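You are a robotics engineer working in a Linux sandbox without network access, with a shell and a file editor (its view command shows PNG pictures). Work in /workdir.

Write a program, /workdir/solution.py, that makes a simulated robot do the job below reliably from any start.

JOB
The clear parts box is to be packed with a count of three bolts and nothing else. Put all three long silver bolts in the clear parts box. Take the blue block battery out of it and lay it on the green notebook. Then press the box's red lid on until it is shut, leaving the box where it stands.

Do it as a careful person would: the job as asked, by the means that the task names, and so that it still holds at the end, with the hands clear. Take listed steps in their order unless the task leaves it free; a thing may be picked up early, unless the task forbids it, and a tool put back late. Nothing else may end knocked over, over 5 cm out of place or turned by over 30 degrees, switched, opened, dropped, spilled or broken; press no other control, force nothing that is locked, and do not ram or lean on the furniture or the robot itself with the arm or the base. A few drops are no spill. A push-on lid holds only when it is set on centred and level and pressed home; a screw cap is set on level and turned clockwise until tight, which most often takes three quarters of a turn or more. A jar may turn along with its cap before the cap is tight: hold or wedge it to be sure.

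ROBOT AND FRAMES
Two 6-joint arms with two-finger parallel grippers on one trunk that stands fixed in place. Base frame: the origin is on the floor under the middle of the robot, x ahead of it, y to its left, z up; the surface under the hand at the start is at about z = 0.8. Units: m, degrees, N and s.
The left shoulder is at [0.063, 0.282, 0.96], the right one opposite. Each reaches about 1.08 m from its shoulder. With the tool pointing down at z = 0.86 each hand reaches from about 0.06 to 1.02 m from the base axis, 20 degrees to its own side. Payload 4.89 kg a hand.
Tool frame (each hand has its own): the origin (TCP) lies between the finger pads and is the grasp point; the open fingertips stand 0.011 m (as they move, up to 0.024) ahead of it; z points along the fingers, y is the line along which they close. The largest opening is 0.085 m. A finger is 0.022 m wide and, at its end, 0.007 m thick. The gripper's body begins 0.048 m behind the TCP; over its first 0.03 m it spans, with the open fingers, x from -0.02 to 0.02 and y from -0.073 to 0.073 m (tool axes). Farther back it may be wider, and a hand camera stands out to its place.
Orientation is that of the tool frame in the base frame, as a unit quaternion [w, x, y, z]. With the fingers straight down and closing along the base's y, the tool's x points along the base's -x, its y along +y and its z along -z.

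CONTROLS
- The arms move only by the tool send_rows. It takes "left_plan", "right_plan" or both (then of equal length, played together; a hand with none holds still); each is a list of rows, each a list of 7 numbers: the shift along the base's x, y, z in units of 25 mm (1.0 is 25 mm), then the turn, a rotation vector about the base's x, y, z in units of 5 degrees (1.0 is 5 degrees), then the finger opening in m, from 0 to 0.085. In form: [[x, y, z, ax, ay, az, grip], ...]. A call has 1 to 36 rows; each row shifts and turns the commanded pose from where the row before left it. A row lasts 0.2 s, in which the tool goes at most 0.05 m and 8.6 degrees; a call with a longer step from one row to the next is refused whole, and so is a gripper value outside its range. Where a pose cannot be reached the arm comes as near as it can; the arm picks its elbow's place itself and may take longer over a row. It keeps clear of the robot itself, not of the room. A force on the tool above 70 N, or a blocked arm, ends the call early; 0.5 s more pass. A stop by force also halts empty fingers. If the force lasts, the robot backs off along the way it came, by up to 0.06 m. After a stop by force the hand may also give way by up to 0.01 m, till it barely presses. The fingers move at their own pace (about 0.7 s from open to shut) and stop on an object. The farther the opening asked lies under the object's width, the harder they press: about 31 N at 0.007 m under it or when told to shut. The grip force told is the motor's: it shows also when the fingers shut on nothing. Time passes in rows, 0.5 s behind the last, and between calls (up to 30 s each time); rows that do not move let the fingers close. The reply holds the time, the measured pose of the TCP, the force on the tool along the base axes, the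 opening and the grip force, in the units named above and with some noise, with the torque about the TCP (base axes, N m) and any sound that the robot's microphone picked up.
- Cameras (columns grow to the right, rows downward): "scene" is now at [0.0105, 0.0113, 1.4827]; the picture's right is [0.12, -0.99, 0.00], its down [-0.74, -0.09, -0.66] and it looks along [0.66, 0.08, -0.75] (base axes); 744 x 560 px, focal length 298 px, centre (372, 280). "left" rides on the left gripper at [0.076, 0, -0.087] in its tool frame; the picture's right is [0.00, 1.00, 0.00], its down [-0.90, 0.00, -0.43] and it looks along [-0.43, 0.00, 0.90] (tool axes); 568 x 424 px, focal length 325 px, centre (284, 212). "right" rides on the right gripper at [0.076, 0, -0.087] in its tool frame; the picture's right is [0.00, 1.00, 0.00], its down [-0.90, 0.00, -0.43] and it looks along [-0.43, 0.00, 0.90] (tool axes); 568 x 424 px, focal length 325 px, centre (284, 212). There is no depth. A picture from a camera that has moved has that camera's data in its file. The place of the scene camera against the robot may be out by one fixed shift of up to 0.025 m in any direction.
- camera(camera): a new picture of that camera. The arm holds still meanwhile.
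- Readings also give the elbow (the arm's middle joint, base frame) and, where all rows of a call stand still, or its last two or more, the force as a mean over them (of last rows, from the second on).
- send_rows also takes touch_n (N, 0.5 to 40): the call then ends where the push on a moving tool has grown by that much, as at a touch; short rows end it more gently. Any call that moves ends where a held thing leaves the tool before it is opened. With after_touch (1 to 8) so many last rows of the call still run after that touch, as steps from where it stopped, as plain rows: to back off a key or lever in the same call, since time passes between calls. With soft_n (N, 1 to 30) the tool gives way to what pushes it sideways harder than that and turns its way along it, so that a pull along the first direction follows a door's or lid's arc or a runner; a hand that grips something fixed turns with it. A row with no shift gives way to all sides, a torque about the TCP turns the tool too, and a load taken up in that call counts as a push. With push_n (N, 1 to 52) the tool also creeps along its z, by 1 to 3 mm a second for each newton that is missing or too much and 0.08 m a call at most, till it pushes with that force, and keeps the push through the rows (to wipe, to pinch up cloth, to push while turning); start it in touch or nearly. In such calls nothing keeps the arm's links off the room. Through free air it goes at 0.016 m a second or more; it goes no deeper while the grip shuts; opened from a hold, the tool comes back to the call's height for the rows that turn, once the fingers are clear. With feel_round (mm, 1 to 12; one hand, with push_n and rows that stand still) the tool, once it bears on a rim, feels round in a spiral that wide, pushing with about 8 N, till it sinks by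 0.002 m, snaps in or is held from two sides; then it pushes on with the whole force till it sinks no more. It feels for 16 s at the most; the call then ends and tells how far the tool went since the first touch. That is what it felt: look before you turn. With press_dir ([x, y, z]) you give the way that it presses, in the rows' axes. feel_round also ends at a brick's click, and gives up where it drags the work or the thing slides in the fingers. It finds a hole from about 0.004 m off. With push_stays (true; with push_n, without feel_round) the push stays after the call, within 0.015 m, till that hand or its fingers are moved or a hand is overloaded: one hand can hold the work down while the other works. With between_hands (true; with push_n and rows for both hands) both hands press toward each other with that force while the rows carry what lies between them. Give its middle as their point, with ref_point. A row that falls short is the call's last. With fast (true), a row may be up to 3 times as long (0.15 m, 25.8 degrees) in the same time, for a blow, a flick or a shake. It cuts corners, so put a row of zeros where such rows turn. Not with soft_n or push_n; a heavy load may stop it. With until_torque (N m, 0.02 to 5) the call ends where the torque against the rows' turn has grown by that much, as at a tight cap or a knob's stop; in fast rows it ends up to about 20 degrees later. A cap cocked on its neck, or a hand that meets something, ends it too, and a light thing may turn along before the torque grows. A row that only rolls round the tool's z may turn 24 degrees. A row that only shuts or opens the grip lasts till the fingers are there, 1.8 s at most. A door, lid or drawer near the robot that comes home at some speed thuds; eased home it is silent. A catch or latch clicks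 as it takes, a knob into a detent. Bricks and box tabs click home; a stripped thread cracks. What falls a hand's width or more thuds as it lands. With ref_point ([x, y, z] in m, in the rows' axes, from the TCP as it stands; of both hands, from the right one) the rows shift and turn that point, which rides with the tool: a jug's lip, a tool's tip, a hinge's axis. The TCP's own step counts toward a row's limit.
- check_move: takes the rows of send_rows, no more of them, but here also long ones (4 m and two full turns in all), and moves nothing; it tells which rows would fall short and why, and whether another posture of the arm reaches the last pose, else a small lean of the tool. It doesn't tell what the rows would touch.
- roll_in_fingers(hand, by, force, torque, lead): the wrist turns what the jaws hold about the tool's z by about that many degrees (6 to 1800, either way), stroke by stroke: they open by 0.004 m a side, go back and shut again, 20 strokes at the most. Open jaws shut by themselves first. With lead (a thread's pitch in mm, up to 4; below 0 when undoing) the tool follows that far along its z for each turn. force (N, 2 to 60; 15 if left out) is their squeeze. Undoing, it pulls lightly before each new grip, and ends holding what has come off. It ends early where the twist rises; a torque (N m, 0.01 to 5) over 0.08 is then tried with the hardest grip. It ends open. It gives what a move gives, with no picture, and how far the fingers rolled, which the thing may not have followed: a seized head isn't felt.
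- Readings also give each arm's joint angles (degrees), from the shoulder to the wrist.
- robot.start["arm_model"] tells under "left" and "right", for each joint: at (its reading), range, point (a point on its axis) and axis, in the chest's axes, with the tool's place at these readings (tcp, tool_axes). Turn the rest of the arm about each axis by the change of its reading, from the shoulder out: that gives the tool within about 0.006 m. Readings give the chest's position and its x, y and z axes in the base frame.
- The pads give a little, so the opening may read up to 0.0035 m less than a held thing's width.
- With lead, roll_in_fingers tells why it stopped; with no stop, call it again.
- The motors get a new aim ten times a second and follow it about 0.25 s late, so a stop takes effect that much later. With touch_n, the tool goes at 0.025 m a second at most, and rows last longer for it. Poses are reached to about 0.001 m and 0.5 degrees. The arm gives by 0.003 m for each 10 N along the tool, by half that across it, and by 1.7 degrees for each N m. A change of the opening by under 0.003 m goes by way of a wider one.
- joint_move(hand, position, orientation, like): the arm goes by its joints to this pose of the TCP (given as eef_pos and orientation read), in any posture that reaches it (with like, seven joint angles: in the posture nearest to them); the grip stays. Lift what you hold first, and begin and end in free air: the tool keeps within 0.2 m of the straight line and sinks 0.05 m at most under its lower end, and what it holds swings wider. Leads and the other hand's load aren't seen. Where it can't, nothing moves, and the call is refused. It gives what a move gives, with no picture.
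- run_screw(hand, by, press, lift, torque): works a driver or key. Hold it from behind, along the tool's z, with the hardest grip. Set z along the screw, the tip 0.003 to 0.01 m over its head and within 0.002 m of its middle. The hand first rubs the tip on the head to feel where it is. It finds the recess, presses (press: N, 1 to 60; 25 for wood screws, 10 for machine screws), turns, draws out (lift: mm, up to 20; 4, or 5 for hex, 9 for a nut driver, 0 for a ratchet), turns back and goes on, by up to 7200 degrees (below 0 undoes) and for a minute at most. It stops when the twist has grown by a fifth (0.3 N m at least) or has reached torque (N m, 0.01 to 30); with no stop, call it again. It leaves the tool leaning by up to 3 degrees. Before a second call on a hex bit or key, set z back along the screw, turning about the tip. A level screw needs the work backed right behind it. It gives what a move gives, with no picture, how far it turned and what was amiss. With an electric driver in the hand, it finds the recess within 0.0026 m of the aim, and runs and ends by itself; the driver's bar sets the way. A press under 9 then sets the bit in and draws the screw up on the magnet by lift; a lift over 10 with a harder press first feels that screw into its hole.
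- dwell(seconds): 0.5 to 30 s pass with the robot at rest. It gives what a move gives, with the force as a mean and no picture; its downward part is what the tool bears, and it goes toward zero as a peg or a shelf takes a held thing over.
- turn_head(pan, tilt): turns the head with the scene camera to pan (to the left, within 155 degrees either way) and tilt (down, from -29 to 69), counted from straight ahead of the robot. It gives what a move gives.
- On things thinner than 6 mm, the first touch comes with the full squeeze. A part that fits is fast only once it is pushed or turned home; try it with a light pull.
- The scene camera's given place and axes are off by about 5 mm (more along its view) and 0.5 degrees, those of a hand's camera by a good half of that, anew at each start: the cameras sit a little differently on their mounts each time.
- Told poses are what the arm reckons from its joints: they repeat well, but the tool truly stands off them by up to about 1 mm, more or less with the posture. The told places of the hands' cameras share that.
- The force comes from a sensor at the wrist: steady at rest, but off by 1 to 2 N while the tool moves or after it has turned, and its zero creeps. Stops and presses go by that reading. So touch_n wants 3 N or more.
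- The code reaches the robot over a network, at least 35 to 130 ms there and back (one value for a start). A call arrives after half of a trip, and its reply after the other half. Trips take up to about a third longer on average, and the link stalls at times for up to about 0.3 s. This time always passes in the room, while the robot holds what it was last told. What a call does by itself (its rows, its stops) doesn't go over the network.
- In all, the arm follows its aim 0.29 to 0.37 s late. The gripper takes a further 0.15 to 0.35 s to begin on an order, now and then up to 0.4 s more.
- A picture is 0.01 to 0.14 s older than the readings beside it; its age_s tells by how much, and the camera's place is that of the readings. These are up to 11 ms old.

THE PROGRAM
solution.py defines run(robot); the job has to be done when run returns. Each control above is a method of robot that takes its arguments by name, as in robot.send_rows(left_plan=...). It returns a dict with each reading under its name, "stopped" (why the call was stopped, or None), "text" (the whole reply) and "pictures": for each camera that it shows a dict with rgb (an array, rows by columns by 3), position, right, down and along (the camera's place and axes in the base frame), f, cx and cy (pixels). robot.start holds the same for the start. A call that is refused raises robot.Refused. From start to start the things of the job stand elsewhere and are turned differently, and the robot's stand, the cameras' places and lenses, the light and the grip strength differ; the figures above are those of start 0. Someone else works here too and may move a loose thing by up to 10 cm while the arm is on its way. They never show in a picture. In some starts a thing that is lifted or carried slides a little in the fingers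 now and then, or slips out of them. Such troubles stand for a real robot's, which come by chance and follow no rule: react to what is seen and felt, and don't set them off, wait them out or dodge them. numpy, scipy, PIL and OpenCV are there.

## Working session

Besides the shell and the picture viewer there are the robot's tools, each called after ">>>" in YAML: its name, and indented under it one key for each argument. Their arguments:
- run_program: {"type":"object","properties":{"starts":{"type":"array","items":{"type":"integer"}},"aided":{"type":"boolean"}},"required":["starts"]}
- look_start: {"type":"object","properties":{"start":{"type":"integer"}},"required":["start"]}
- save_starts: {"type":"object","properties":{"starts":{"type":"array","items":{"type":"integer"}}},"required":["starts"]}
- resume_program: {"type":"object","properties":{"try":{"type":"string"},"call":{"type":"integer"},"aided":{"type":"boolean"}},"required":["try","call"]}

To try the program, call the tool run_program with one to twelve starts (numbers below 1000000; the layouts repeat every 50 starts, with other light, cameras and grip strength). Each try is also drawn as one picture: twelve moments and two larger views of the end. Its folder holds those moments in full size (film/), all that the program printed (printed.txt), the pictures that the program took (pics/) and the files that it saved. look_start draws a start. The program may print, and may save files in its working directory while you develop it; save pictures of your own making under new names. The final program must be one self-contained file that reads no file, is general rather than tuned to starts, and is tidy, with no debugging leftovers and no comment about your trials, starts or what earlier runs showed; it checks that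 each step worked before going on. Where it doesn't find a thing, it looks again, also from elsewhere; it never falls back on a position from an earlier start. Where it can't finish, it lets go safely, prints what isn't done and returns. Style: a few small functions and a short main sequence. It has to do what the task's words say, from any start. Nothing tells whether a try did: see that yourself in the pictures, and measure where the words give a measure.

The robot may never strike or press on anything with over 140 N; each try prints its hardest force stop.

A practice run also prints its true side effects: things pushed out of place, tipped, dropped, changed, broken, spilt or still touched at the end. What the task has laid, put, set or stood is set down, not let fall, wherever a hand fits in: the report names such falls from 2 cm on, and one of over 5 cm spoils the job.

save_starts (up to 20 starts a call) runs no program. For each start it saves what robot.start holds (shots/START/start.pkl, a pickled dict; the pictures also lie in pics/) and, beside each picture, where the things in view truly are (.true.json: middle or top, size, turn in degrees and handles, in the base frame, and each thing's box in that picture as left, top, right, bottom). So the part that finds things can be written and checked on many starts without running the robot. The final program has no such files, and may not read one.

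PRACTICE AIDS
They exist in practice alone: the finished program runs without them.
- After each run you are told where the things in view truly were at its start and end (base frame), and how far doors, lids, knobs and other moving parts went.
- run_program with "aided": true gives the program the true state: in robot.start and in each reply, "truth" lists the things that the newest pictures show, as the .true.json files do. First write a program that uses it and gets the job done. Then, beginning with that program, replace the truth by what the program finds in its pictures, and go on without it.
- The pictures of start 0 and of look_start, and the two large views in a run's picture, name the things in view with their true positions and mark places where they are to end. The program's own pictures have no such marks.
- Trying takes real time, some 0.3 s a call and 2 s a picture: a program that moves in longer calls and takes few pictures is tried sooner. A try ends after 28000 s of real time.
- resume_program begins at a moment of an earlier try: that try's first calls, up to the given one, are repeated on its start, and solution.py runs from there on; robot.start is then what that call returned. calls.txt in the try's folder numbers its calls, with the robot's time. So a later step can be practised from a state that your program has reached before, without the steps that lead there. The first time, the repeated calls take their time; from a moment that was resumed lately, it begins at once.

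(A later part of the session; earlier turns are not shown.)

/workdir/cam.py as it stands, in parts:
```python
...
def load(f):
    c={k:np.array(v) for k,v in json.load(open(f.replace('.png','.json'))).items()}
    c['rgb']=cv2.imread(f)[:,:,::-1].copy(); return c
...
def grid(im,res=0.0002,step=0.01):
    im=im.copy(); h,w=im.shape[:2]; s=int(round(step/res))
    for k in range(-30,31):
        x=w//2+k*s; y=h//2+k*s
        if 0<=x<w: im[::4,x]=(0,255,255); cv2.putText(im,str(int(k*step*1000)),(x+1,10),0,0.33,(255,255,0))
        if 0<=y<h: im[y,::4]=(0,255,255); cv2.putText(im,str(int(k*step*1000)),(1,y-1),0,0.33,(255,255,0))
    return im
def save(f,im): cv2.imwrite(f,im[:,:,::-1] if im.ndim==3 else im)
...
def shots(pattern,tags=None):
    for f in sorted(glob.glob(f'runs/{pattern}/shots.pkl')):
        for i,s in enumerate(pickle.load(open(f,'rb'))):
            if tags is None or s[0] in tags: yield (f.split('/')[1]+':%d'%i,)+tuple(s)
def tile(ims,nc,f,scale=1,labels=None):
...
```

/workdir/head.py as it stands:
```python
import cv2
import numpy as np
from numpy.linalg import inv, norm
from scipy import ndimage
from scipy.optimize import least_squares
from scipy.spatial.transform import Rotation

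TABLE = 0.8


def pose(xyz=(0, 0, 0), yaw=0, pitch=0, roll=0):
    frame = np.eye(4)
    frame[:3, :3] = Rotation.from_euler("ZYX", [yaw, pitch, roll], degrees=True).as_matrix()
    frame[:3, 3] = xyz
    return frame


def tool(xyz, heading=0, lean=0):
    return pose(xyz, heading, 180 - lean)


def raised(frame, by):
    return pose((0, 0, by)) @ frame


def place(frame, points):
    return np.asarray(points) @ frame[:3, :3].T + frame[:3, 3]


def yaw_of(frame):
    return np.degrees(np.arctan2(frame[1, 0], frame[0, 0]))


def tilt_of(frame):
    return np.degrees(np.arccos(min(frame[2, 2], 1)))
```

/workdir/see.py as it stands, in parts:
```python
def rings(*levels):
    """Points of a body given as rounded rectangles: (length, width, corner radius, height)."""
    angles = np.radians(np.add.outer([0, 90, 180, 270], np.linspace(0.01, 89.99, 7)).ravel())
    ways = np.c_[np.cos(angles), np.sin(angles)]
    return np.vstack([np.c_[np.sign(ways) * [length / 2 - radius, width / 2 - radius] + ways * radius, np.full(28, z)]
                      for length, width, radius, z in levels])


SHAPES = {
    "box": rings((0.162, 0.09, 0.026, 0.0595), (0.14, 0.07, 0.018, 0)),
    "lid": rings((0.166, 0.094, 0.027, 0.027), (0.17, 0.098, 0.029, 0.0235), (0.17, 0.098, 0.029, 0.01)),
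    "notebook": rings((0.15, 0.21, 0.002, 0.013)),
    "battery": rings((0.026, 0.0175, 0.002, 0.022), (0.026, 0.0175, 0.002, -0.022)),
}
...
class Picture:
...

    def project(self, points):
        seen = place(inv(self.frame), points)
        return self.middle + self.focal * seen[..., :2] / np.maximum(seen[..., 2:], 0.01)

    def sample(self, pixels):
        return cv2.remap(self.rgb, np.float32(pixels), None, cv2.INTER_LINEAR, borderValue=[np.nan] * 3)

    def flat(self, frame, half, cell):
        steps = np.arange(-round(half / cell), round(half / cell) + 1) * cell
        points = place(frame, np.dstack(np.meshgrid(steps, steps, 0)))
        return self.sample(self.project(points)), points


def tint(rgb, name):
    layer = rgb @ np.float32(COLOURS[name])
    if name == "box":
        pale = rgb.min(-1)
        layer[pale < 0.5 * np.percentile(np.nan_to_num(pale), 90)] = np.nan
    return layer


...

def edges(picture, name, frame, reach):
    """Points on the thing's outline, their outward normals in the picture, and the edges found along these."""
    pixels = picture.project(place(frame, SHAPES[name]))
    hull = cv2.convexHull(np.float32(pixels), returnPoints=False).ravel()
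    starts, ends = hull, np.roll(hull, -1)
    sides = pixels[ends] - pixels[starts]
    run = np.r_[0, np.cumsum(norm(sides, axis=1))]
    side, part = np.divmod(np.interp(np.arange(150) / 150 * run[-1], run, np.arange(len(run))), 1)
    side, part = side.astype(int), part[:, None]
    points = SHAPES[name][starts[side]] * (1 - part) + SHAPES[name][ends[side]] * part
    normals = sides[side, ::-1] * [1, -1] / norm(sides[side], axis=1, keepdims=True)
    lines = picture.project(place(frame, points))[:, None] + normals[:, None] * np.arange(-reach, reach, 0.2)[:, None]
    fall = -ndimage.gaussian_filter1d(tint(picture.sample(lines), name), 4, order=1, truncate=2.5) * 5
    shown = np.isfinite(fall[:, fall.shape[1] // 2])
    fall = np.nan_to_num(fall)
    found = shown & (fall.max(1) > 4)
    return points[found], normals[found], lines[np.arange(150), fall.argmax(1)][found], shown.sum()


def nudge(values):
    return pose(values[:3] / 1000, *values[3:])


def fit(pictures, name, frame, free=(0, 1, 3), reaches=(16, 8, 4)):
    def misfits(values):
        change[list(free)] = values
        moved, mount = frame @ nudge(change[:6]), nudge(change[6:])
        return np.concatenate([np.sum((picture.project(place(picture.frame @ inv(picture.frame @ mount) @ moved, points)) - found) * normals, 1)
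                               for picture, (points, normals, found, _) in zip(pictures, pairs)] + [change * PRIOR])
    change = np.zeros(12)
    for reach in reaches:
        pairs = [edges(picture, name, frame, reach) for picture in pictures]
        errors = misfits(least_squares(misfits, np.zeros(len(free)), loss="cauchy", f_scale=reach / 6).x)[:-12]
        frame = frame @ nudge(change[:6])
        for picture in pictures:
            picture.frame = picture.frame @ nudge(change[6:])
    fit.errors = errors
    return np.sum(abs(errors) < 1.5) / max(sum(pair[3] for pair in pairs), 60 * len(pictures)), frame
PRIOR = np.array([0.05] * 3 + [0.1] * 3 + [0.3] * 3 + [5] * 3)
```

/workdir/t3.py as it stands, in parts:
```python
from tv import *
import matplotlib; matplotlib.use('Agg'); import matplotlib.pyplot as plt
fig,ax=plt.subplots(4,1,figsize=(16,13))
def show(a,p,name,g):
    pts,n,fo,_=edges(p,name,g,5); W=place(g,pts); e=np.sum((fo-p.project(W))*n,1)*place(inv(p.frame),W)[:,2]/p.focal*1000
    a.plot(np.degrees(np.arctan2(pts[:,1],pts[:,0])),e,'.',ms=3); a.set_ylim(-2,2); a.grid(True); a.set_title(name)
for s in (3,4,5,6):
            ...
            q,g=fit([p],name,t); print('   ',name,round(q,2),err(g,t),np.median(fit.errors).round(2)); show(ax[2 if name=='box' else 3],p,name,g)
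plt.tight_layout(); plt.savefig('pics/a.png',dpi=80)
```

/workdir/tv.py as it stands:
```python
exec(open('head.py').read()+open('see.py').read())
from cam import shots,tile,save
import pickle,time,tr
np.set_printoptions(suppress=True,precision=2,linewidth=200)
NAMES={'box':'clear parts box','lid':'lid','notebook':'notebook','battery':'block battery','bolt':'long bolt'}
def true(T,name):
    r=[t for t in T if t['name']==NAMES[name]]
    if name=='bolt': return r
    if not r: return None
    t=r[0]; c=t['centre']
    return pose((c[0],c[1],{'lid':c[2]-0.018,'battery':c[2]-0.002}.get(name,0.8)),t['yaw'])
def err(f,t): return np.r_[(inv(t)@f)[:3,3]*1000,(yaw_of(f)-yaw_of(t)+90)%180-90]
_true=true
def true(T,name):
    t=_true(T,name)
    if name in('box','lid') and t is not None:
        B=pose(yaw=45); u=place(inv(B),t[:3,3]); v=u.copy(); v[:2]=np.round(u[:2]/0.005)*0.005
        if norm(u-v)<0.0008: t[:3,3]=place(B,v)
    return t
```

View /workdir/pics/a.png

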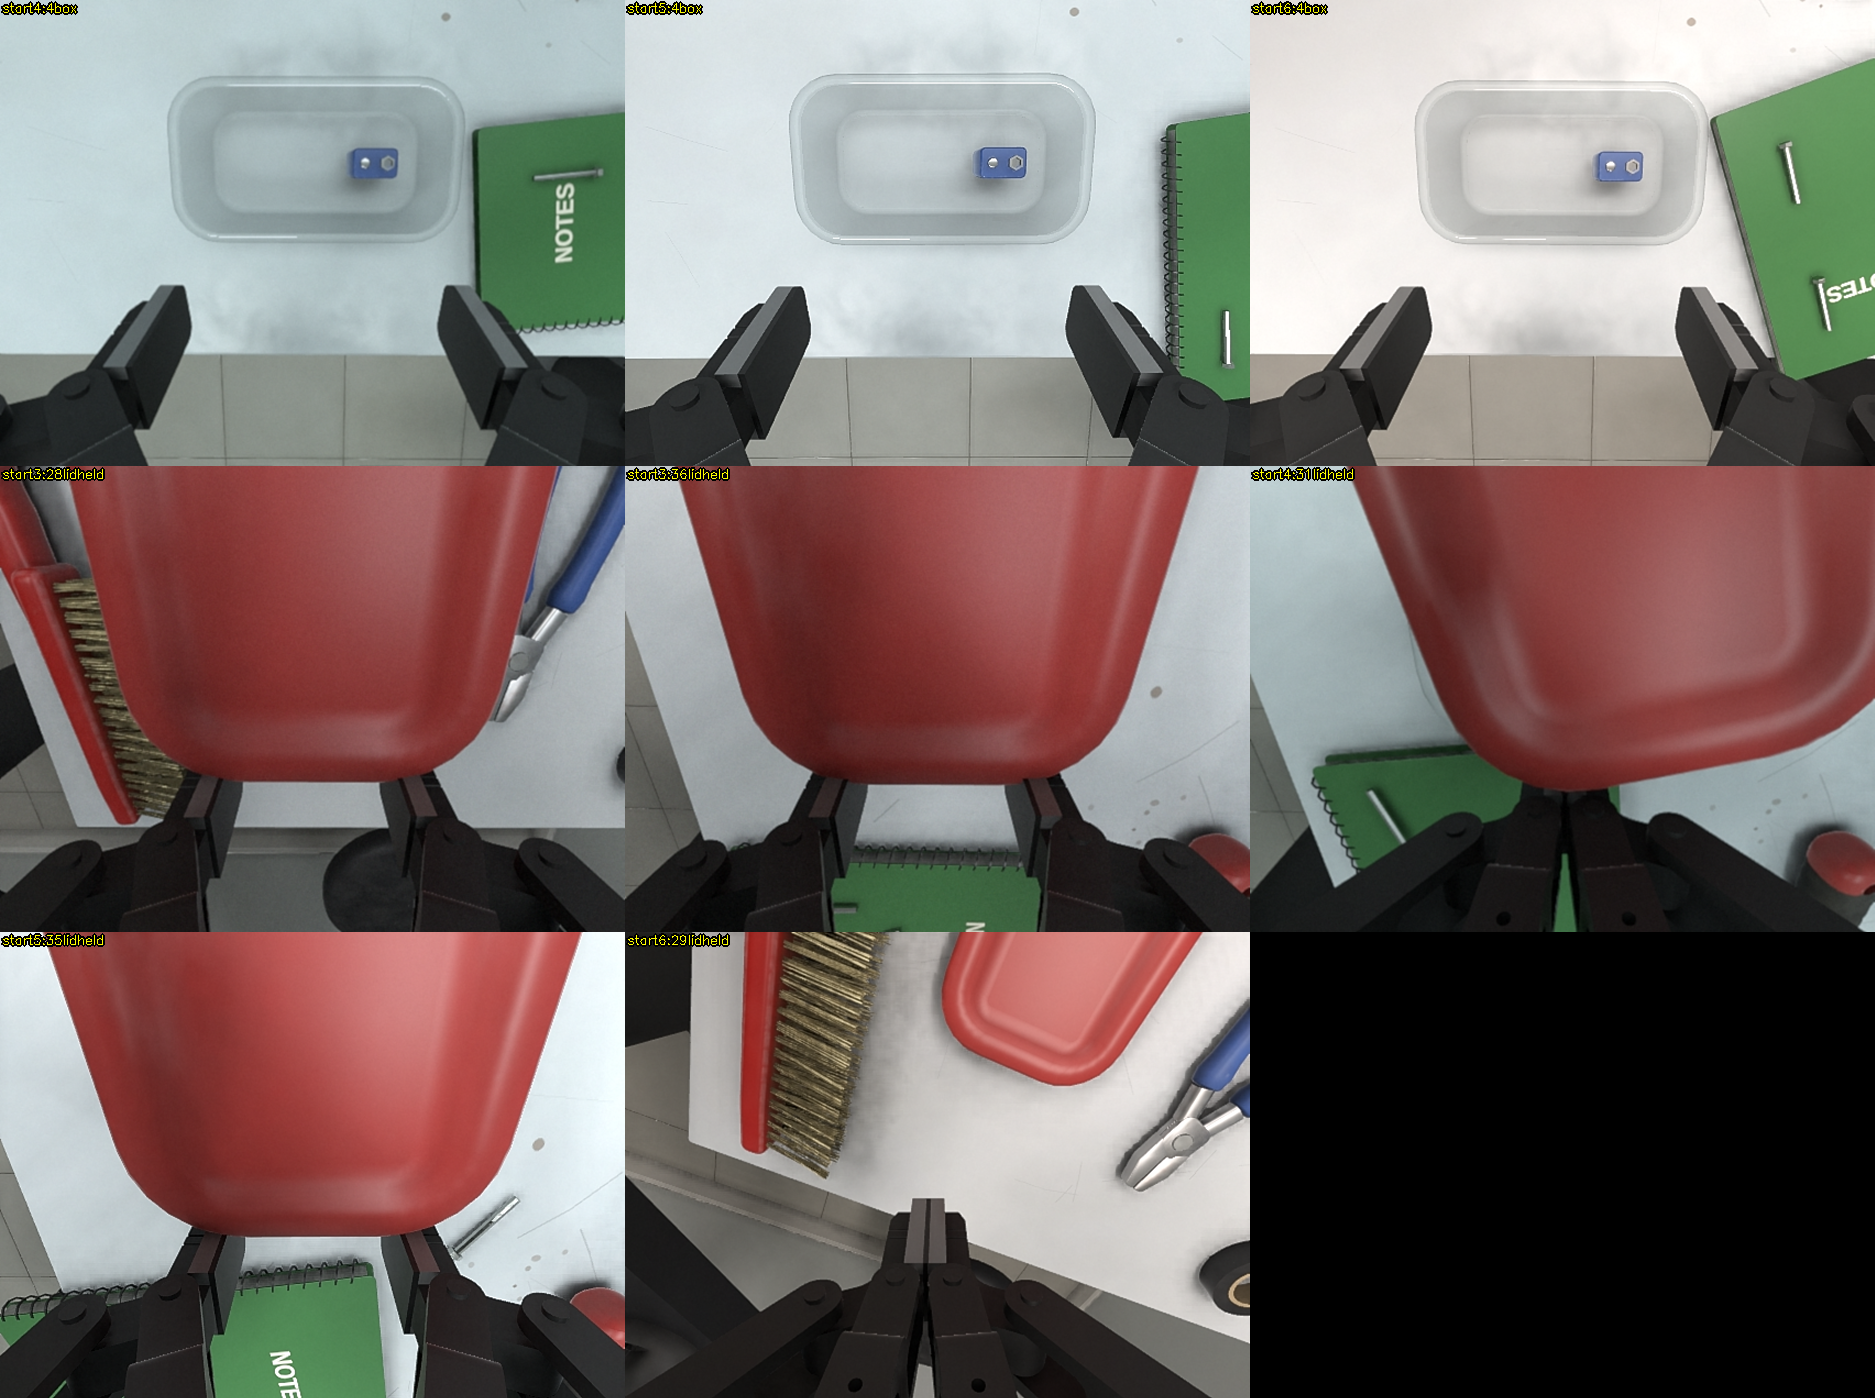

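```bash
cd /workdir && python3 - <<'E'
s=open('t3.py').read()
s=s.replace("import matplotlib; matplotlib.use('Agg'); import matplotlib.pyplot as plt\nfig,ax=plt.subplots(4,1,figsize=(16,13))","ax=[np.full((201,1081,3),255,np.uint8) for _ in range(4)]\nfor a in ax: a[::50]=180; a[:,::135]=180; a[0]=0\nrs=np.random.RandomState(0)")
s=s.replace("    a.plot(np.degrees(np.arctan2(pts[:,1],pts[:,0])),e,'.',ms=3); a.set_ylim(-2,2); a.grid(True); a.set_title(name)","    c=rs.randint(0,200,3).tolist()\n    for x,y in zip(np.degrees(np.arctan2(pts[:,1],pts[:,0])),e): cv2.circle(a,(int(540+3*x),int(100-50*y)),1,c,-1)")
s=s.replace("plt.tight_layout(); plt.savefig('pics/a.png',dpi=80)","save('pics/a.png',np.vstack(ax))")
open('t3.py','w').write(s)
E
python3 t3.py
```

```text
3 1.0 [ 0.43 -0.01  0.    0.06] rms 0.21 mount [ 0.88 -0.8   3.96] [-0.24 -0.08  0.14] [np.float64(0.9926), np.float64(1.0454), np.float64(0.985), np.float64(1.0456), np.float64(0.9833), np.float64(0.9429)]
    notebook 0.72 [3.16 0.27 0.   0.76] 0.97
    box 1.0 [ 0.32 -0.2   0.    0.07] -0.4
    box 1.0 [0.09 0.05 0.   0.06] -0.59
4 1.0 [-0.01  0.3   0.    0.2 ] rms 0.2 mount [-0.15  1.42  0.06] [-0.13 -0.16 -0.14] [np.float64(0.9952), np.float64(1.0469), np.float64(0.9867), np.float64(1.0446), np.float64(0.9831), np.float64(0.9426)]
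    notebook 0.67 [1.89 0.97 0.   0.32] 1.12
    box 0.49 [-0.55 -1.97  0.   -2.96] -0.26
    box 0.87 [-0.06  0.41  0.    0.04] -0.54
    box 0.57 [-0.47  0.55  0.    0.2 ] -0.51
5 0.99 [ 0.47 -0.42  0.    0.8 ] rms 0.21 mount [1.05 1.69 4.  ] [-0.25 -0.15 -0.72] [np.float64(0.9932), np.float64(1.0448), np.float64(0.9849), np.float64(1.0453), np.float64(0.983), np.float64(0.9423)]
    notebook 0.68 [ 2.2  -0.27  0.    0.76] 0.67
    box 0.99 [ 0.45 -0.33  0.    0.68] -0.55
    box 0.94 [ 0.92 -0.07  0.    0.57] -0.56
    box 0.98 [0.41 0.08 0.   0.64] -0.65
6 1.0 [0.7  0.09 0.   0.11] rms 0.19 mount [ 3.7   1.35 -1.57] [-0.02 -0.24 -0.16] [np.float64(0.9956), np.float64(1.0472), np.float64(0.9866), np.float64(1.0513), np.float64(0.9874), np.float64(0.9466)]
    notebook 0.69 [2.88 0.06 0.   0.38] 0.81
    box 0.95 [0.35 0.93 0.   0.11] -0.74
    box 0.98 [0.77 0.5  0.   0.08] -0.74
    box 0.89 [0.38 0.48 0.   0.08] -0.47
```

View /workdir/pics/a.png

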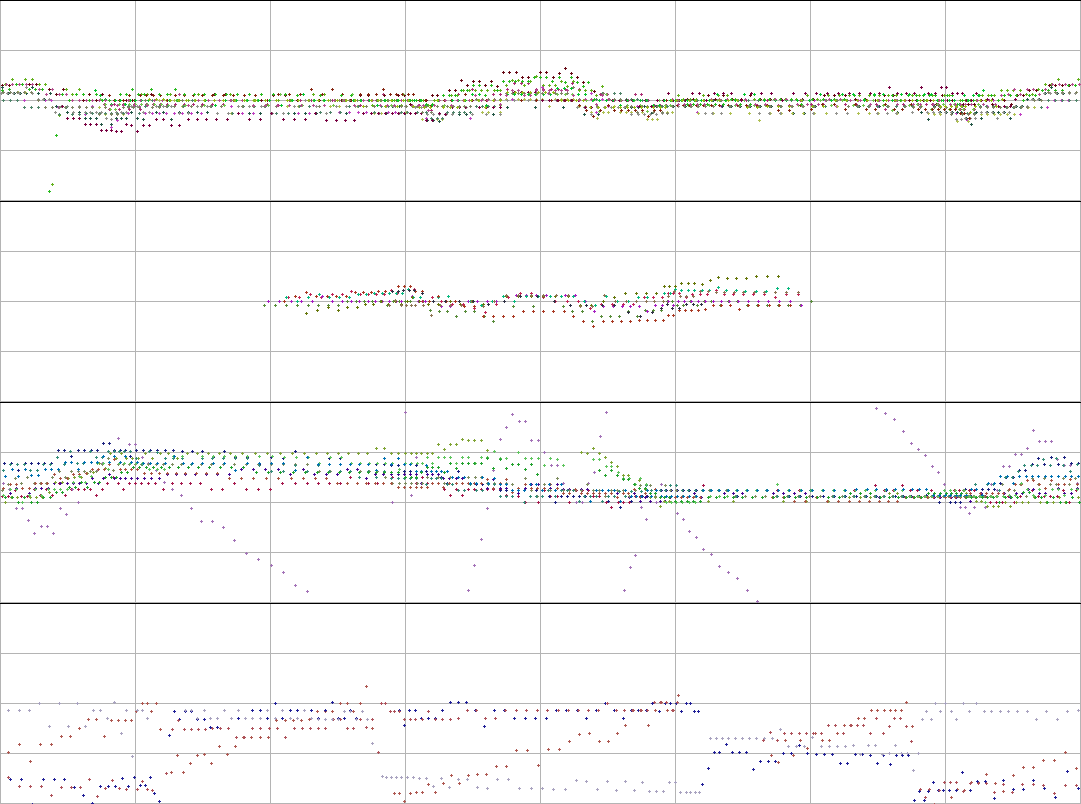

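```bash
cd /workdir && python3 - <<'E'
s=open('see.py').read()
i=s.index('def edges(')
s=s[:i]+'''def edges(picture, name, frame, reach):
    """Points on the thing's outline, their outward normals in the picture, and the edges found along these."""
    pixels = picture.project(place(frame, SHAPES[name]))
    hull = cv2.convexHull(np.float32(pixels), returnPoints=False).ravel()
    hull = np.r_[hull, hull[0]]
    sides = np.diff(pixels[hull], axis=0)
    run = np.r_[0, np.cumsum(norm(sides, axis=1))]
    stations = np.linspace(0, run[-1], 150, endpoint=False)
    points = np.transpose([np.interp(stations, run, axis) for axis in SHAPES[name][hull].T])
    normals = (sides[:, ::-1] * [1, -1] / np.diff(run)[:, None])[np.digitize(stations, run) - 1]
    lines = picture.project(place(frame, points))[:, None] - normals[:, None] * np.arange(-reach, reach, 0.2)[:, None]
    rise = 5 * ndimage.gaussian_filter1d(tint(picture.sample(lines), name), 4, order=1, truncate=2.5)
    shown = np.isfinite(rise[:, 5 * reach])
    rise = np.nan_to_num(rise)
    peaks = (rise == ndimage.maximum_filter1d(rise, 11)) & (rise > np.maximum(0.4 * rise.max(1, keepdims=True), 4))
    found = shown & peaks.any(1)
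    return points[found], normals[found], lines[found, peaks[found].argmax(1)], shown.sum()


def nudge(values):
    return pose(values[:3] / 1000, *values[3:])


def fit(pictures, name, frame, free=(0, 1, 3), reaches=(16, 8, 4)):
    def misfits(values):
        change[list(free)] = values
        errors = np.concatenate([
            np.sum((picture.project(place(frame @ nudge(change[:6]), points), nudge(change[6:])) - found) * normals, 1)
            for picture, (points, normals, found, _) in zip(pictures, pairs)])
        return np.r_[np.arcsinh(errors * 4 / reach), change * PRIOR]
    change = np.zeros(12)
    for reach in reaches:
        pairs = [edges(picture, name, frame, reach) for picture in pictures]
        errors = misfits(least_squares(misfits, np.zeros(len(free)), method="lm").x)[:-12]
        frame = frame @ nudge(change[:6])
        for picture in pictures:
            picture.frame = picture.frame @ nudge(change[6:])
    fit.errors = errors
    return np.sum(abs(errors) < 1.2) / max(sum(pair[3] for pair in pairs), 60 * len(pictures)), frame
PRIOR = np.array([0.05] * 3 + [0.1] * 3 + [0.5] * 3 + [10] * 3)
'''
s=s.replace('''    def project(self, points):
        seen = place(inv(self.frame), points)''','''    def project(self, points, shift=np.eye(4)):
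        seen = place(inv(self.frame @ shift), points)''')
open('see.py','w').write(s)
E
cat > t4.py <<'E'
from tv import *
import tv
D=[]
for s in (3,4,5,6):
    S=list(shots(f'010_start{s}'))
    L=[x for x in S if x[1]=='lid'][:4]+[x for x in S if x[1]=='lidpre'][:1+(s!=5)]
    D.append((S,L))
def lid(v):
    l,w,r,ins,z=v/1000
    SHAPES['lid']=rings((l-2*ins,w-2*ins,r-ins,0.027),(l,w,r,z),(l,w,r,0.01)); E=[]; global MM; MM=[]
    for S,L in D:
        P=[Picture(x[2]) for x in L]; t=true(L[0][3],'lid')
        q,g=fit(P,'lid',t,(0,1,3,6,7,8,9,10,11)); E.append(np.mean(abs(fit.errors))); M=inv(P[0].told)@P[0].frame; MM.append((M,err(g,t)))
        for x in S:
            if x[1]=='lidheld' and x[6]>0.04:
                T=pose(x[4]); T[:3,:3]=x[5]
                q,g=fit([Picture(x[2],M)],'lid',T@inv(tool((-0.095,0,0.025),180)),range(6),(30,16,8,4)); E.append(np.mean(abs(fit.errors))); break
    return np.mean(E)
def box(v):
    l,w,r=v/1000; E=[]
    SHAPES['box']=rings((l,w,r,0.0595),(0.14,0.07,0.018,0))
    for (S,L),(M,_) in zip(D,MM):
        for x in S:
            if x[1]=='box': fit([Picture(x[2],M)],'box',true(x[3],'box')); E.append(np.mean(abs(fit.errors)))
    return np.mean(E)
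def cd(f,v):
    v=np.array(v,float); b=f(v); print(b)
    for st in (1,0.5,0.25,0.25):
        for i in range(len(v)):
            for d in (st,-st):
                while True:
                    u=v.copy(); u[i]+=d; e=f(u)
                    if e<b: b,v=e,u
                    else: break
    print(f(v),v)
cd(lid,[170,98,29,2,23.5]); print([(M[:3,3]*1000,e) for M,e in MM]); cd(box,[162.8,90.8,26])
E
python3 t4.py
```

```text
0.25962580626181686
0.15400412311001072 [169.75  98.    29.75   0.75  23.75]
[(array([0.63, 0.16, 2.94]), array([ 0.35, -0.11,  0.  ,  0.05])), (array([-0.57,  2.3 , -0.92]), array([-0.09,  0.21,  0.  ,  0.14])), (array([0.67, 2.26, 2.93]), array([ 0.37, -0.44,  0.  ,  0.49])), (array([ 3.35,  1.79, -2.68]), array([ 0.7 ,  0.06,  0.  , -0.1 ]))]
0.6187980020894651
0.17540344219560244 [163.8   91.55  26.5 ]
```

```bash
cd /workdir && cat > t5.py <<'E'
from tv import *
def sep(rgb):
    g=cv2.GaussianBlur(np.float32(rgb).mean(2),(0,0),0.8); d=np.gradient(np.log(g+10),axis=1)
    r=[]
    for row in range(270,320):
        a=150+d[row,150:195].argmax(); b=375+d[row,375:420].argmin(); r.append(b-a)
    return np.sort(ndimage.median_filter(r,9))[:12].mean()
A={}
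for s in range(20):
    st=pickle.load(open(f'shots/{s}/start.pkl','rb'))
    for c in('left','right'): A[s,c]=sep(st['pictures'][c]['rgb'])
print(np.array(list(A.values())).round(), np.median(list(A.values())))
for s in (3,4,5,6):
    print(s,A[s,'left'],[sep(x[2]['rgb']) for x in shots(f'010_start{s}',['box'])])
E
python3 t5.py
```

```text
[230. 208. 220. 220. 224. 224. 234. 232. 225. 220. 232. 220. 222. 209. 239. 231. 219. 230. 229. 221. 231. 230. 227. 198. 221. 222. 225. 212. 234. 218. 220. 214. 222. 226. 223. 216. 229. 229. 237.
 203.] 223.33333333333331
3 233.5 [np.float64(233.25), np.float64(233.16666666666666)]
4 224.58333333333334 [np.float64(225.0), np.float64(225.0), np.float64(225.0)]
5 232.16666666666666 [np.float64(232.5), np.float64(232.25), np.float64(232.33333333333334)]
6 222.25 [np.float64(222.5), np.float64(222.41666666666666), np.float64(222.5)]
```

```bash
cd /workdir && python3 - <<'E'
s=open('t4.py').read()
s=s[:s.index('cd(lid,[170')]+'''
for v in ([169.75,98,29.75,0.75,23.75],[169.6,97.6,29.5,1.5,23],[169.6,97.6,29.5,2.5,22],[169.6,97.6,29.5,3,21],[169.2,97.4,29.5,1.0,24],[169,97.2,29.2,0.75,24],[168.6,97,29.2,0.5,24],[169.6,97.6,29.5,1.25,22],[169.4,97.6,29.5,1.0,22]):
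    e=lid(np.array(v)); print(v,round(e,3),np.mean([M[2,3]*1000 for M,_ in MM]).round(2),np.mean([e for M,e in MM],0))
'''
open('t4b.py','w').write(s)
E
python3 t4b.py
```

```text
[169.75, 98, 29.75, 0.75, 23.75] 0.154 0.57 [ 0.33 -0.07  0.    0.15]
[169.6, 97.6, 29.5, 1.5, 23] 0.219 2.39 [ 0.37 -0.01  0.    0.16]
[169.6, 97.6, 29.5, 2.5, 22] 0.213 3.64 [0.47 0.03 0.   0.19]
[169.6, 97.6, 29.5, 3, 21] 0.24 4.57 [0.5  0.06 0.   0.2 ]
[169.2, 97.4, 29.5, 1.0, 24] 0.187 1.77 [ 0.36 -0.04  0.    0.15]
[169, 97.2, 29.2, 0.75, 24] 0.219 1.51 [ 0.34 -0.05  0.    0.13]
[168.6, 97, 29.2, 0.5, 24] 0.191 1.27 [ 0.36 -0.06  0.    0.12]
[169.6, 97.6, 29.5, 1.25, 22] 0.279 2.22 [ 0.34 -0.04  0.    0.14]
[169.4, 97.6, 29.5, 1.0, 22] 0.232 1.69 [ 0.35 -0.06  0.    0.13]
```

```bash
cd /workdir && python3 - <<'E'
s=open('t4.py').read()
s=s[:s.index('cd(lid,[170')]+'''
def lid2(v):
    e=lid(v); return e+0.05*abs(np.mean([M[2,3]*1000 for M,_ in MM])-2.0)
cd(lid2,[169.75,97.75,29.75,1.5,23.75])
cd(box,[163,91,26.5])
for (S,L),(M,e) in zip(D,MM):
    print(M[:3,3]*1000,e)
    for x in S:
        if x[1]=='box': q,g=fit([Picture(x[2],M)],'box',true(x[3],'box')); print('  box',round(q,2),err(g,true(x[3],'box')))
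        if x[1]=='lidheld' and x[6]>0.04:
            T=pose(x[4]); T[:3,:3]=x[5]
            q,g=fit([Picture(x[2],M)],'lid',T@inv(tool((0.095,0,0.025),0)),range(6),(30,16,8,4)); t=[t for t in x[3] if t['name']=='lid'][0]
            print('  ',x[0],round(q,2),np.mean(abs(fit.errors)).round(2),(place(g,[0,0,0.0185])-t['centre'])*1000,Rotation.from_matrix(g[:3,:3]).as_euler('ZYX',degrees=True),t['yaw'],t['tilt'],(inv(g)@T)[:3,3]*1000)
'''
open('t4b.py','w').write(s)
E
python3 t4b.py
```

```text
0.17806731691182787
0.17004412371654598 [169.75  97.75  30.     1.5   23.5 ]
0.3863656652239232
0.20770657132698542 [162.5   90.75  26.5 ]
[ 0.81 -0.68  4.43] [ 0.39 -0.05  0.    0.07]
  box 1.0 [ 0.32 -0.39  0.    0.09]
  box 1.0 [ 0.1  -0.34  0.    0.08]
   010_start3:27 0.73 0.14 [ 0.24  0.25 -0.  ] [-135.19   -0.09   -0.13] -135.0 0 [92.85  0.29 26.06]
   010_start3:28 0.73 0.14 [0.62 0.38 0.05] [-135.23   -0.15   -0.26] -135.0 0 [93.21  0.17 25.71]
   010_start3:29 0.73 0.15 [-0.29  0.08  0.18] [-135.18   -0.14    0.08] -135.0 0 [92.64 -0.01 25.6 ]
   010_start3:30 0.63 0.13 [ 0.46  0.14 -0.53] [-135.31    3.38    1.52] -135.0 4 [92.38  0.01 26.79]
   010_start3:31 0.63 0.16 [ 0.56  0.23 -0.42] [-135.31    3.01    1.39] -135.0 3 [92.13 -0.04 26.26]
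   010_start3:32 0.63 0.11 [ 0.6   0.15 -0.11] [-135.37    3.43    1.07] -135.0 4 [91.99 -0.13 26.74]
   010_start3:33 0.62 0.16 [0.39 0.29 0.16] [-135.41    3.14    0.5 ] -135.0 3 [91.62  0.02 26.28]
   010_start3:34 0.6 0.11 [-0.06  0.36 -0.87] [-135.5     3.95   -1.23] -136.0 4 [92.07  0.22 26.73]
   010_start3:35 0.6 0.12 [ 0.69  0.39 -0.56] [-134.43    4.1     0.88] -135.0 4 [91.96  0.41 26.15]
   010_start3:36 0.6 0.12 [ 0.59  0.79 -0.82] [-134.58    4.63   -1.34] -135.0 5 [92.22  0.34 26.4 ]
   010_start3:37 0.6 0.1 [ 0.79  0.48 -0.1 ] [-136.66    3.44    0.33] -137.0 4 [92.19 -0.05 25.45]
   010_start3:38 0.45 0.25 [ 0.58  0.24 -0.3 ] [-136.56   16.1     1.91] -137.0 16 [89.94  0.36 27.28]
   010_start3:39 0.47 0.2 [ 0.09  0.95 -0.06] [-135.19   13.14    2.35] -135.0 13 [90.16  1.56 27.33]
   010_start3:40 0.45 0.24 [ 0.09 -0.28 -0.56] [-135.31   13.35    1.79] -135.0 14 [90.1  -0.08 27.2 ]
[-0.43  1.4   0.55] [-0.06  0.27  0.    0.15]
  box 0.99 [-0.21  0.12  0.    0.14]
  box 1.0 [-0.35  0.02  0.    0.13]
  box 0.97 [-0.03  0.08  0.    0.1 ]
   010_start4:28 0.73 0.1 [ 0.38 -0.29  0.47] [-135.09   -0.06    0.23] -135.0 0 [96.1  -0.16 25.02]
   010_start4:29 0.72 0.11 [ 0.57 -0.81  0.15] [-135.28    0.      0.04] -135.0 0 [95.57 -0.23 24.95]
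   010_start4:30 0.73 0.17 [ 0.63 -0.62  0.09] [-135.07   -0.11   -0.33] -135.0 0 [96.19 -0.24 25.23]
[0.91 1.61 4.38] [ 0.44 -0.4   0.    0.49]
  box 1.0 [ 0.38 -0.62  0.    0.52]
  box 1.0 [ 0.6  -0.35  0.    0.45]
  box 1.0 [ 0.29 -0.21  0.    0.45]
   010_start5:28 0.67 0.05 [ 0.02 -0.19  0.1 ] [-134.46   -0.1    -0.39] -135.0 0 [95.57 -0.32 25.82]
   010_start5:29 0.67 0.11 [-0.18  0.09  0.35] [-134.47   -0.07   -0.47] -135.0 0 [95.9  -0.4  25.63]
   010_start5:30 0.67 0.08 [ 0.16  0.13 -0.69] [-134.4    -0.19   -0.53] -135.0 0 [96.33 -0.61 26.46]
   010_start5:31 0.67 0.09 [ 0.47 -0.03 -0.18] [-134.43    0.02   -0.59] -135.0 0 [95.77 -0.53 25.7 ]
   010_start5:32 0.67 0.11 [ 0.36  0.28 -0.15] [-134.45    0.07   -0.61] -135.0 0 [95.97 -0.55 25.56]
   010_start5:33 0.67 0.07 [ 0.72  0.48 -0.4 ] [-134.48   -0.23   -0.37] -135.0 0 [95.92 -0.8  26.12]
   010_start5:34 0.67 0.12 [ 0.53 -0.39 -0.23] [-134.47   -0.23   -0.52] -135.0 0 [95.59 -0.75 25.74]
   010_start5:35 0.42 0.07 [ 0.78  0.17 -0.73] [-134.59    6.29   -0.39] -135.0 6 [93.87 -0.74 27.46]
   010_start5:36 0.42 0.1 [ 0.62  0.26 -0.28] [-133.42    6.41   -0.42] -134.0 6 [94.16 -0.93 27.15]
   010_start5:37 0.43 0.06 [ 0.36 -0.11 -0.  ] [-133.6     6.18   -0.29] -134.0 6 [94.2  -0.64 27.19]
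   010_start5:38 0.43 0.1 [ 0.89 -0.19 -0.15] [-135.21    6.07   -0.49] -136.0 6 [93.82 -0.84 26.91]
   010_start5:39 0.43 0.07 [ 0.6  -0.14 -0.22] [-135.6     6.51   -3.81] -136.0 7 [94.04 -0.61 27.42]
   010_start5:40 0.43 0.05 [ 0.89 -0.16 -0.09] [-132.9     6.13   -1.09] -133.0 6 [94.36 -0.57 27.2 ]
   010_start5:41 0.43 0.06 [ 0.6   0.36 -0.6 ] [-133.26    6.05   -4.46] -134.0 7 [94.33 -0.4  27.08]
[ 3.87  1.14 -1.26] [ 0.79  0.11  0.   -0.05]
  box 0.98 [ 0.71  0.69  0.   -0.03]
  box 0.98 [ 0.67  0.24  0.   -0.02]
  box 0.99 [ 0.75  0.28  0.   -0.07]
```

```bash
cd /workdir && python3 - <<'E'
s=open('see.py').read()
s=s.replace('rings((0.162, 0.09, 0.026, 0.0595)','rings((0.1625, 0.0908, 0.0265, 0.0595)').replace('rings((0.166, 0.094, 0.027, 0.027), (0.17, 0.098, 0.029, 0.0235), (0.17, 0.098, 0.029, 0.01))','rings((0.1668, 0.0948, 0.0285, 0.027), (0.1698, 0.0978, 0.03, 0.0235), (0.1698, 0.0978, 0.03, 0.01))').replace('(0.15, 0.21,','(0.148, 0.21,').replace('run[-1], 150,','run[-1], 240,').replace('60 * len(pictures)','40 * len(pictures)')
open('see.py','w').write(s)
E
cat > t6.py <<'E'
from tv import *
G={'nb':[],'table':[],'box':[]}
for x in list(shots('009_*',['nb','bolt','boltlow','box','boxempty']))+list(shots('010_*',['nb','bolt','boltlow','tbolt'])):
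    p=Picture(x[2])
    for b in true(x[3],'bolt'):
        u=p.project(b['centre'])
        if not(30<u[0]<540 and 20<u[1]<240): continue
        k='nb' if b['centre'][2]>0.812 else 'table' if b['centre'][2]<0.805 else 'box'
        v,_=p.flat(pose(b['centre'],b['yaw']),0.035,0.0005); G[k].append((np.uint8(np.nan_to_num(v[35:-35])),x[0][9:]+x[1]))
print({k:len(v) for k,v in G.items()})
A=[v[i] for v in G.values() for i in np.linspace(0,len(v)-1,40).astype(int)]
tile([a[0] for a in A],10,'pics/a.png',1.25,[a[1] for a in A])
E
python3 t6.py
```

```text
{'nb': 133, 'table': 22, 'box': 65}
```

View /workdir/pics/a.png

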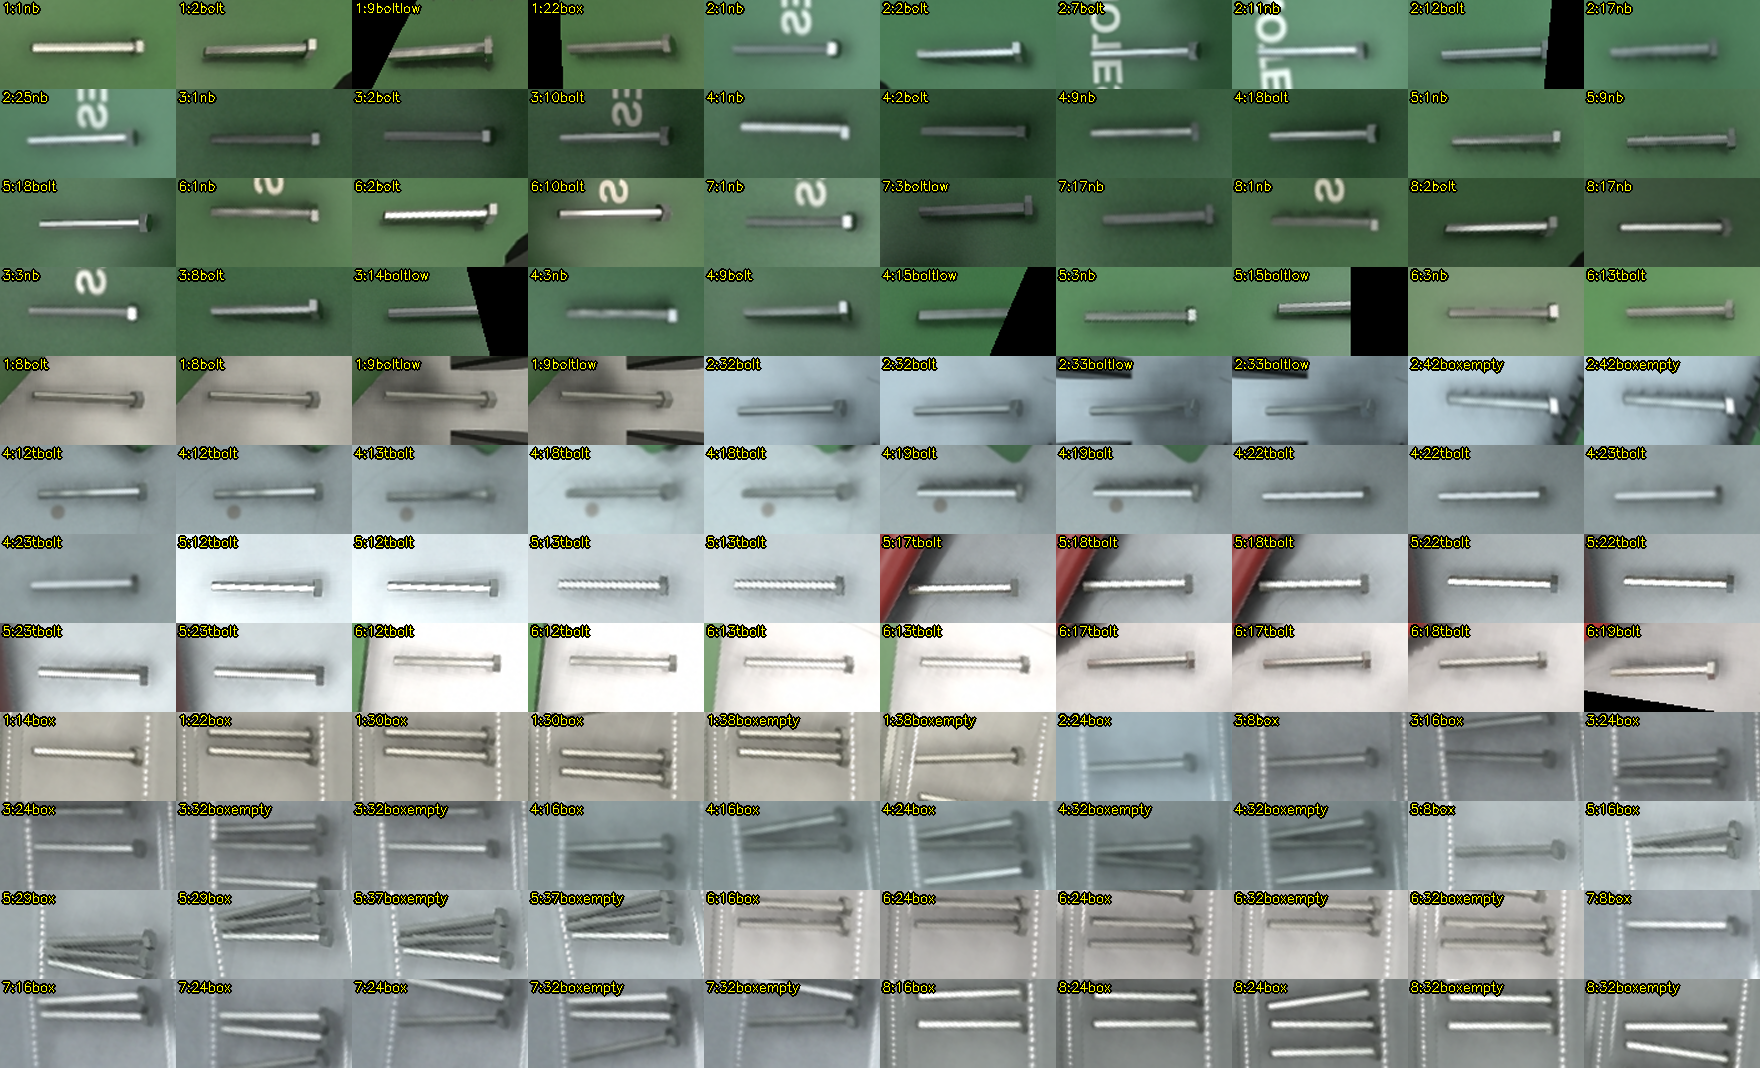

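```bash
cd /workdir && cat > bolts.py <<'E'


def bar_scores(view):
    """How well a grey bar of a bolt's length along the rows fits at each cell of a millimetre grid."""
    logs = np.log(cv2.blur(view, (5, 1)) + 15)
    grey = logs.mean(2, keepdims=True)
    looks = np.dstack([grey, 3 * (logs - grey)])
    ridge = np.sqrt(np.maximum(np.sum((looks - np.roll(looks, 4, 0)) * (looks - np.roll(looks, -4, 0)), 2), 0))
    ridge = ridge / (ridge + 0.08)
    silver = (np.ptp(logs, axis=2) < 0.3) & (grey[..., 0] > np.log(60))
    body = ndimage.maximum_filter1d(np.nan_to_num(ridge) * silver, 3, axis=0)
    body = (ndimage.minimum_filter1d(body, 33) + ndimage.uniform_filter1d(body, 43)) / 2
    beyond = ndimage.minimum_filter1d(ndimage.maximum_filter1d(np.nan_to_num(ridge, nan=1), 3, axis=0), 13)
    return body - np.maximum(np.roll(beyond, 32, 1), np.roll(beyond, -32, 1))


def find_bolts(picture, near, half, least=0.3):
    found = []
    for yaw in range(0, 180, 4):
        view, points = picture.flat(pose(near, yaw), half, 0.001)
        scores = bar_scores(view)
        peaks = (scores > least) & (scores == cv2.dilate(scores, np.ones((5, 21))))
        found += [(score, pose(point, yaw)) for score, point in zip(scores[peaks], points[peaks])]
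    bolts = []
    for score, bolt in sorted(found, key=lambda pair: -pair[0]):
        if all(norm(place(inv(other), bolt[:3, 3]) / [0.03, 0.006, 1]) > 1 for _, other in bolts):
            bolts.append((score, bolt))
    return bolts
E
sed -i "1s/.*/exec(open('head.py').read()+open('see.py').read()+open('bolts.py').read())/" tv.py
cat >> tv.py <<'E'
def masked(x):
    p=Picture(x[2]); T=pose(x[4]); T[:3,:3]=x[5]; gap=x[6]
    for side in (-1,1):
        tip=0.024-1.8*gap**2
        F=np.vstack([rings((0.03,0.018,0,tip+0.003))+[0,side*(gap/2+0.004),0],rings((0.045,0.07,0,-0.04))+[0,side*(gap/2+0.03),0],rings((0.045,0.07,0,-0.08))+[0,side*(gap/2+0.03),0]])
        cv2.fillConvexPoly(p.rgb,cv2.convexHull(np.int32(p.project(place(T,F)))),[np.nan]*3)
    return p
E
cat > t7.py <<'E'
from tv import *
import sys
from multiprocessing import Pool
X=list(shots('009_*',['nb','bolt','box']))[::2]+list(shots('010_*',['nb','bolt','tbolt','box','lid']))
def work(x):
    p=masked(x); c=p.frame[:3,3]; r=p.frame[:3,2]-0.25*p.frame[:3,1]; near=c+r*(0.815-c[2])/r[2]
    B=find_bolts(p,near,0.17,0.25); out=[]; T=true(x[3],'bolt'); used=set()
    for b in T:
        u=p.project(place(pose(b['centre'],b['yaw']),[[[-0.035,0,0],[0.035,0,0],[0,0.006,0],[0,-0.006,0]]]))
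        w=c+(b['centre']-c)*(0.815-c[2])/(b['centre'][2]-c[2])
        m=[i for i,(s,f) in enumerate(B) if norm(f[:3,3]-w)<0.009 and abs((yaw_of(f)-b['yaw']+90)%180-90)<12]; used|=set(m)
        if not np.isfinite(p.sample(u)).all() or norm(w-near)>0.13: continue
        k='nb' if b['centre'][2]>0.812 else 'table' if b['centre'][2]<0.805 else 'box'
        out.append((k,B[m[0]][0] if m else 0,x[0][2:]+x[1],np.uint8(np.nan_to_num(p.flat(pose(w,b['yaw']),0.045,0.0006)[0][35:-35]))))
    for i,(s,f) in enumerate(B):
        if i not in used: out.append(('fp',s,x[0][2:]+x[1],np.uint8(np.nan_to_num(p.flat(f,0.045,0.0006)[0][35:-35]))))
    return out
t0=time.time(); R=sum(Pool(2).map(work,X),[]); print(len(X),time.time()-t0)
A=[]
for k,n in(('nb',10),('table',10),('box',10),('fp',40)):
    r=sorted([r for r in R if r[0]==k],key=lambda r:r[1]*(-1 if k=='fp' else 1)); print(k,len(r),np.percentile([a[1] for a in r],[0,10,25,50,75,90,100])); A+=r[:n]
tile([a[3] for a in A],10,'pics/a.png',1.15,['%.2f '%a[1]+a[2].replace('_start','/') for a in A])
E
python3 t7.py
```

```text
111 87.95389580726624
nb 73 [0.8  0.85 0.87 0.9  0.92 0.93 0.94]
table 18 [0.7  0.73 0.77 0.79 0.84 0.85 0.86]
box 17 [0.   0.28 0.61 0.74 0.79 0.85 0.88]
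fp 2546 [0.25 0.27 0.32 0.44 0.6  0.76 0.93]
```

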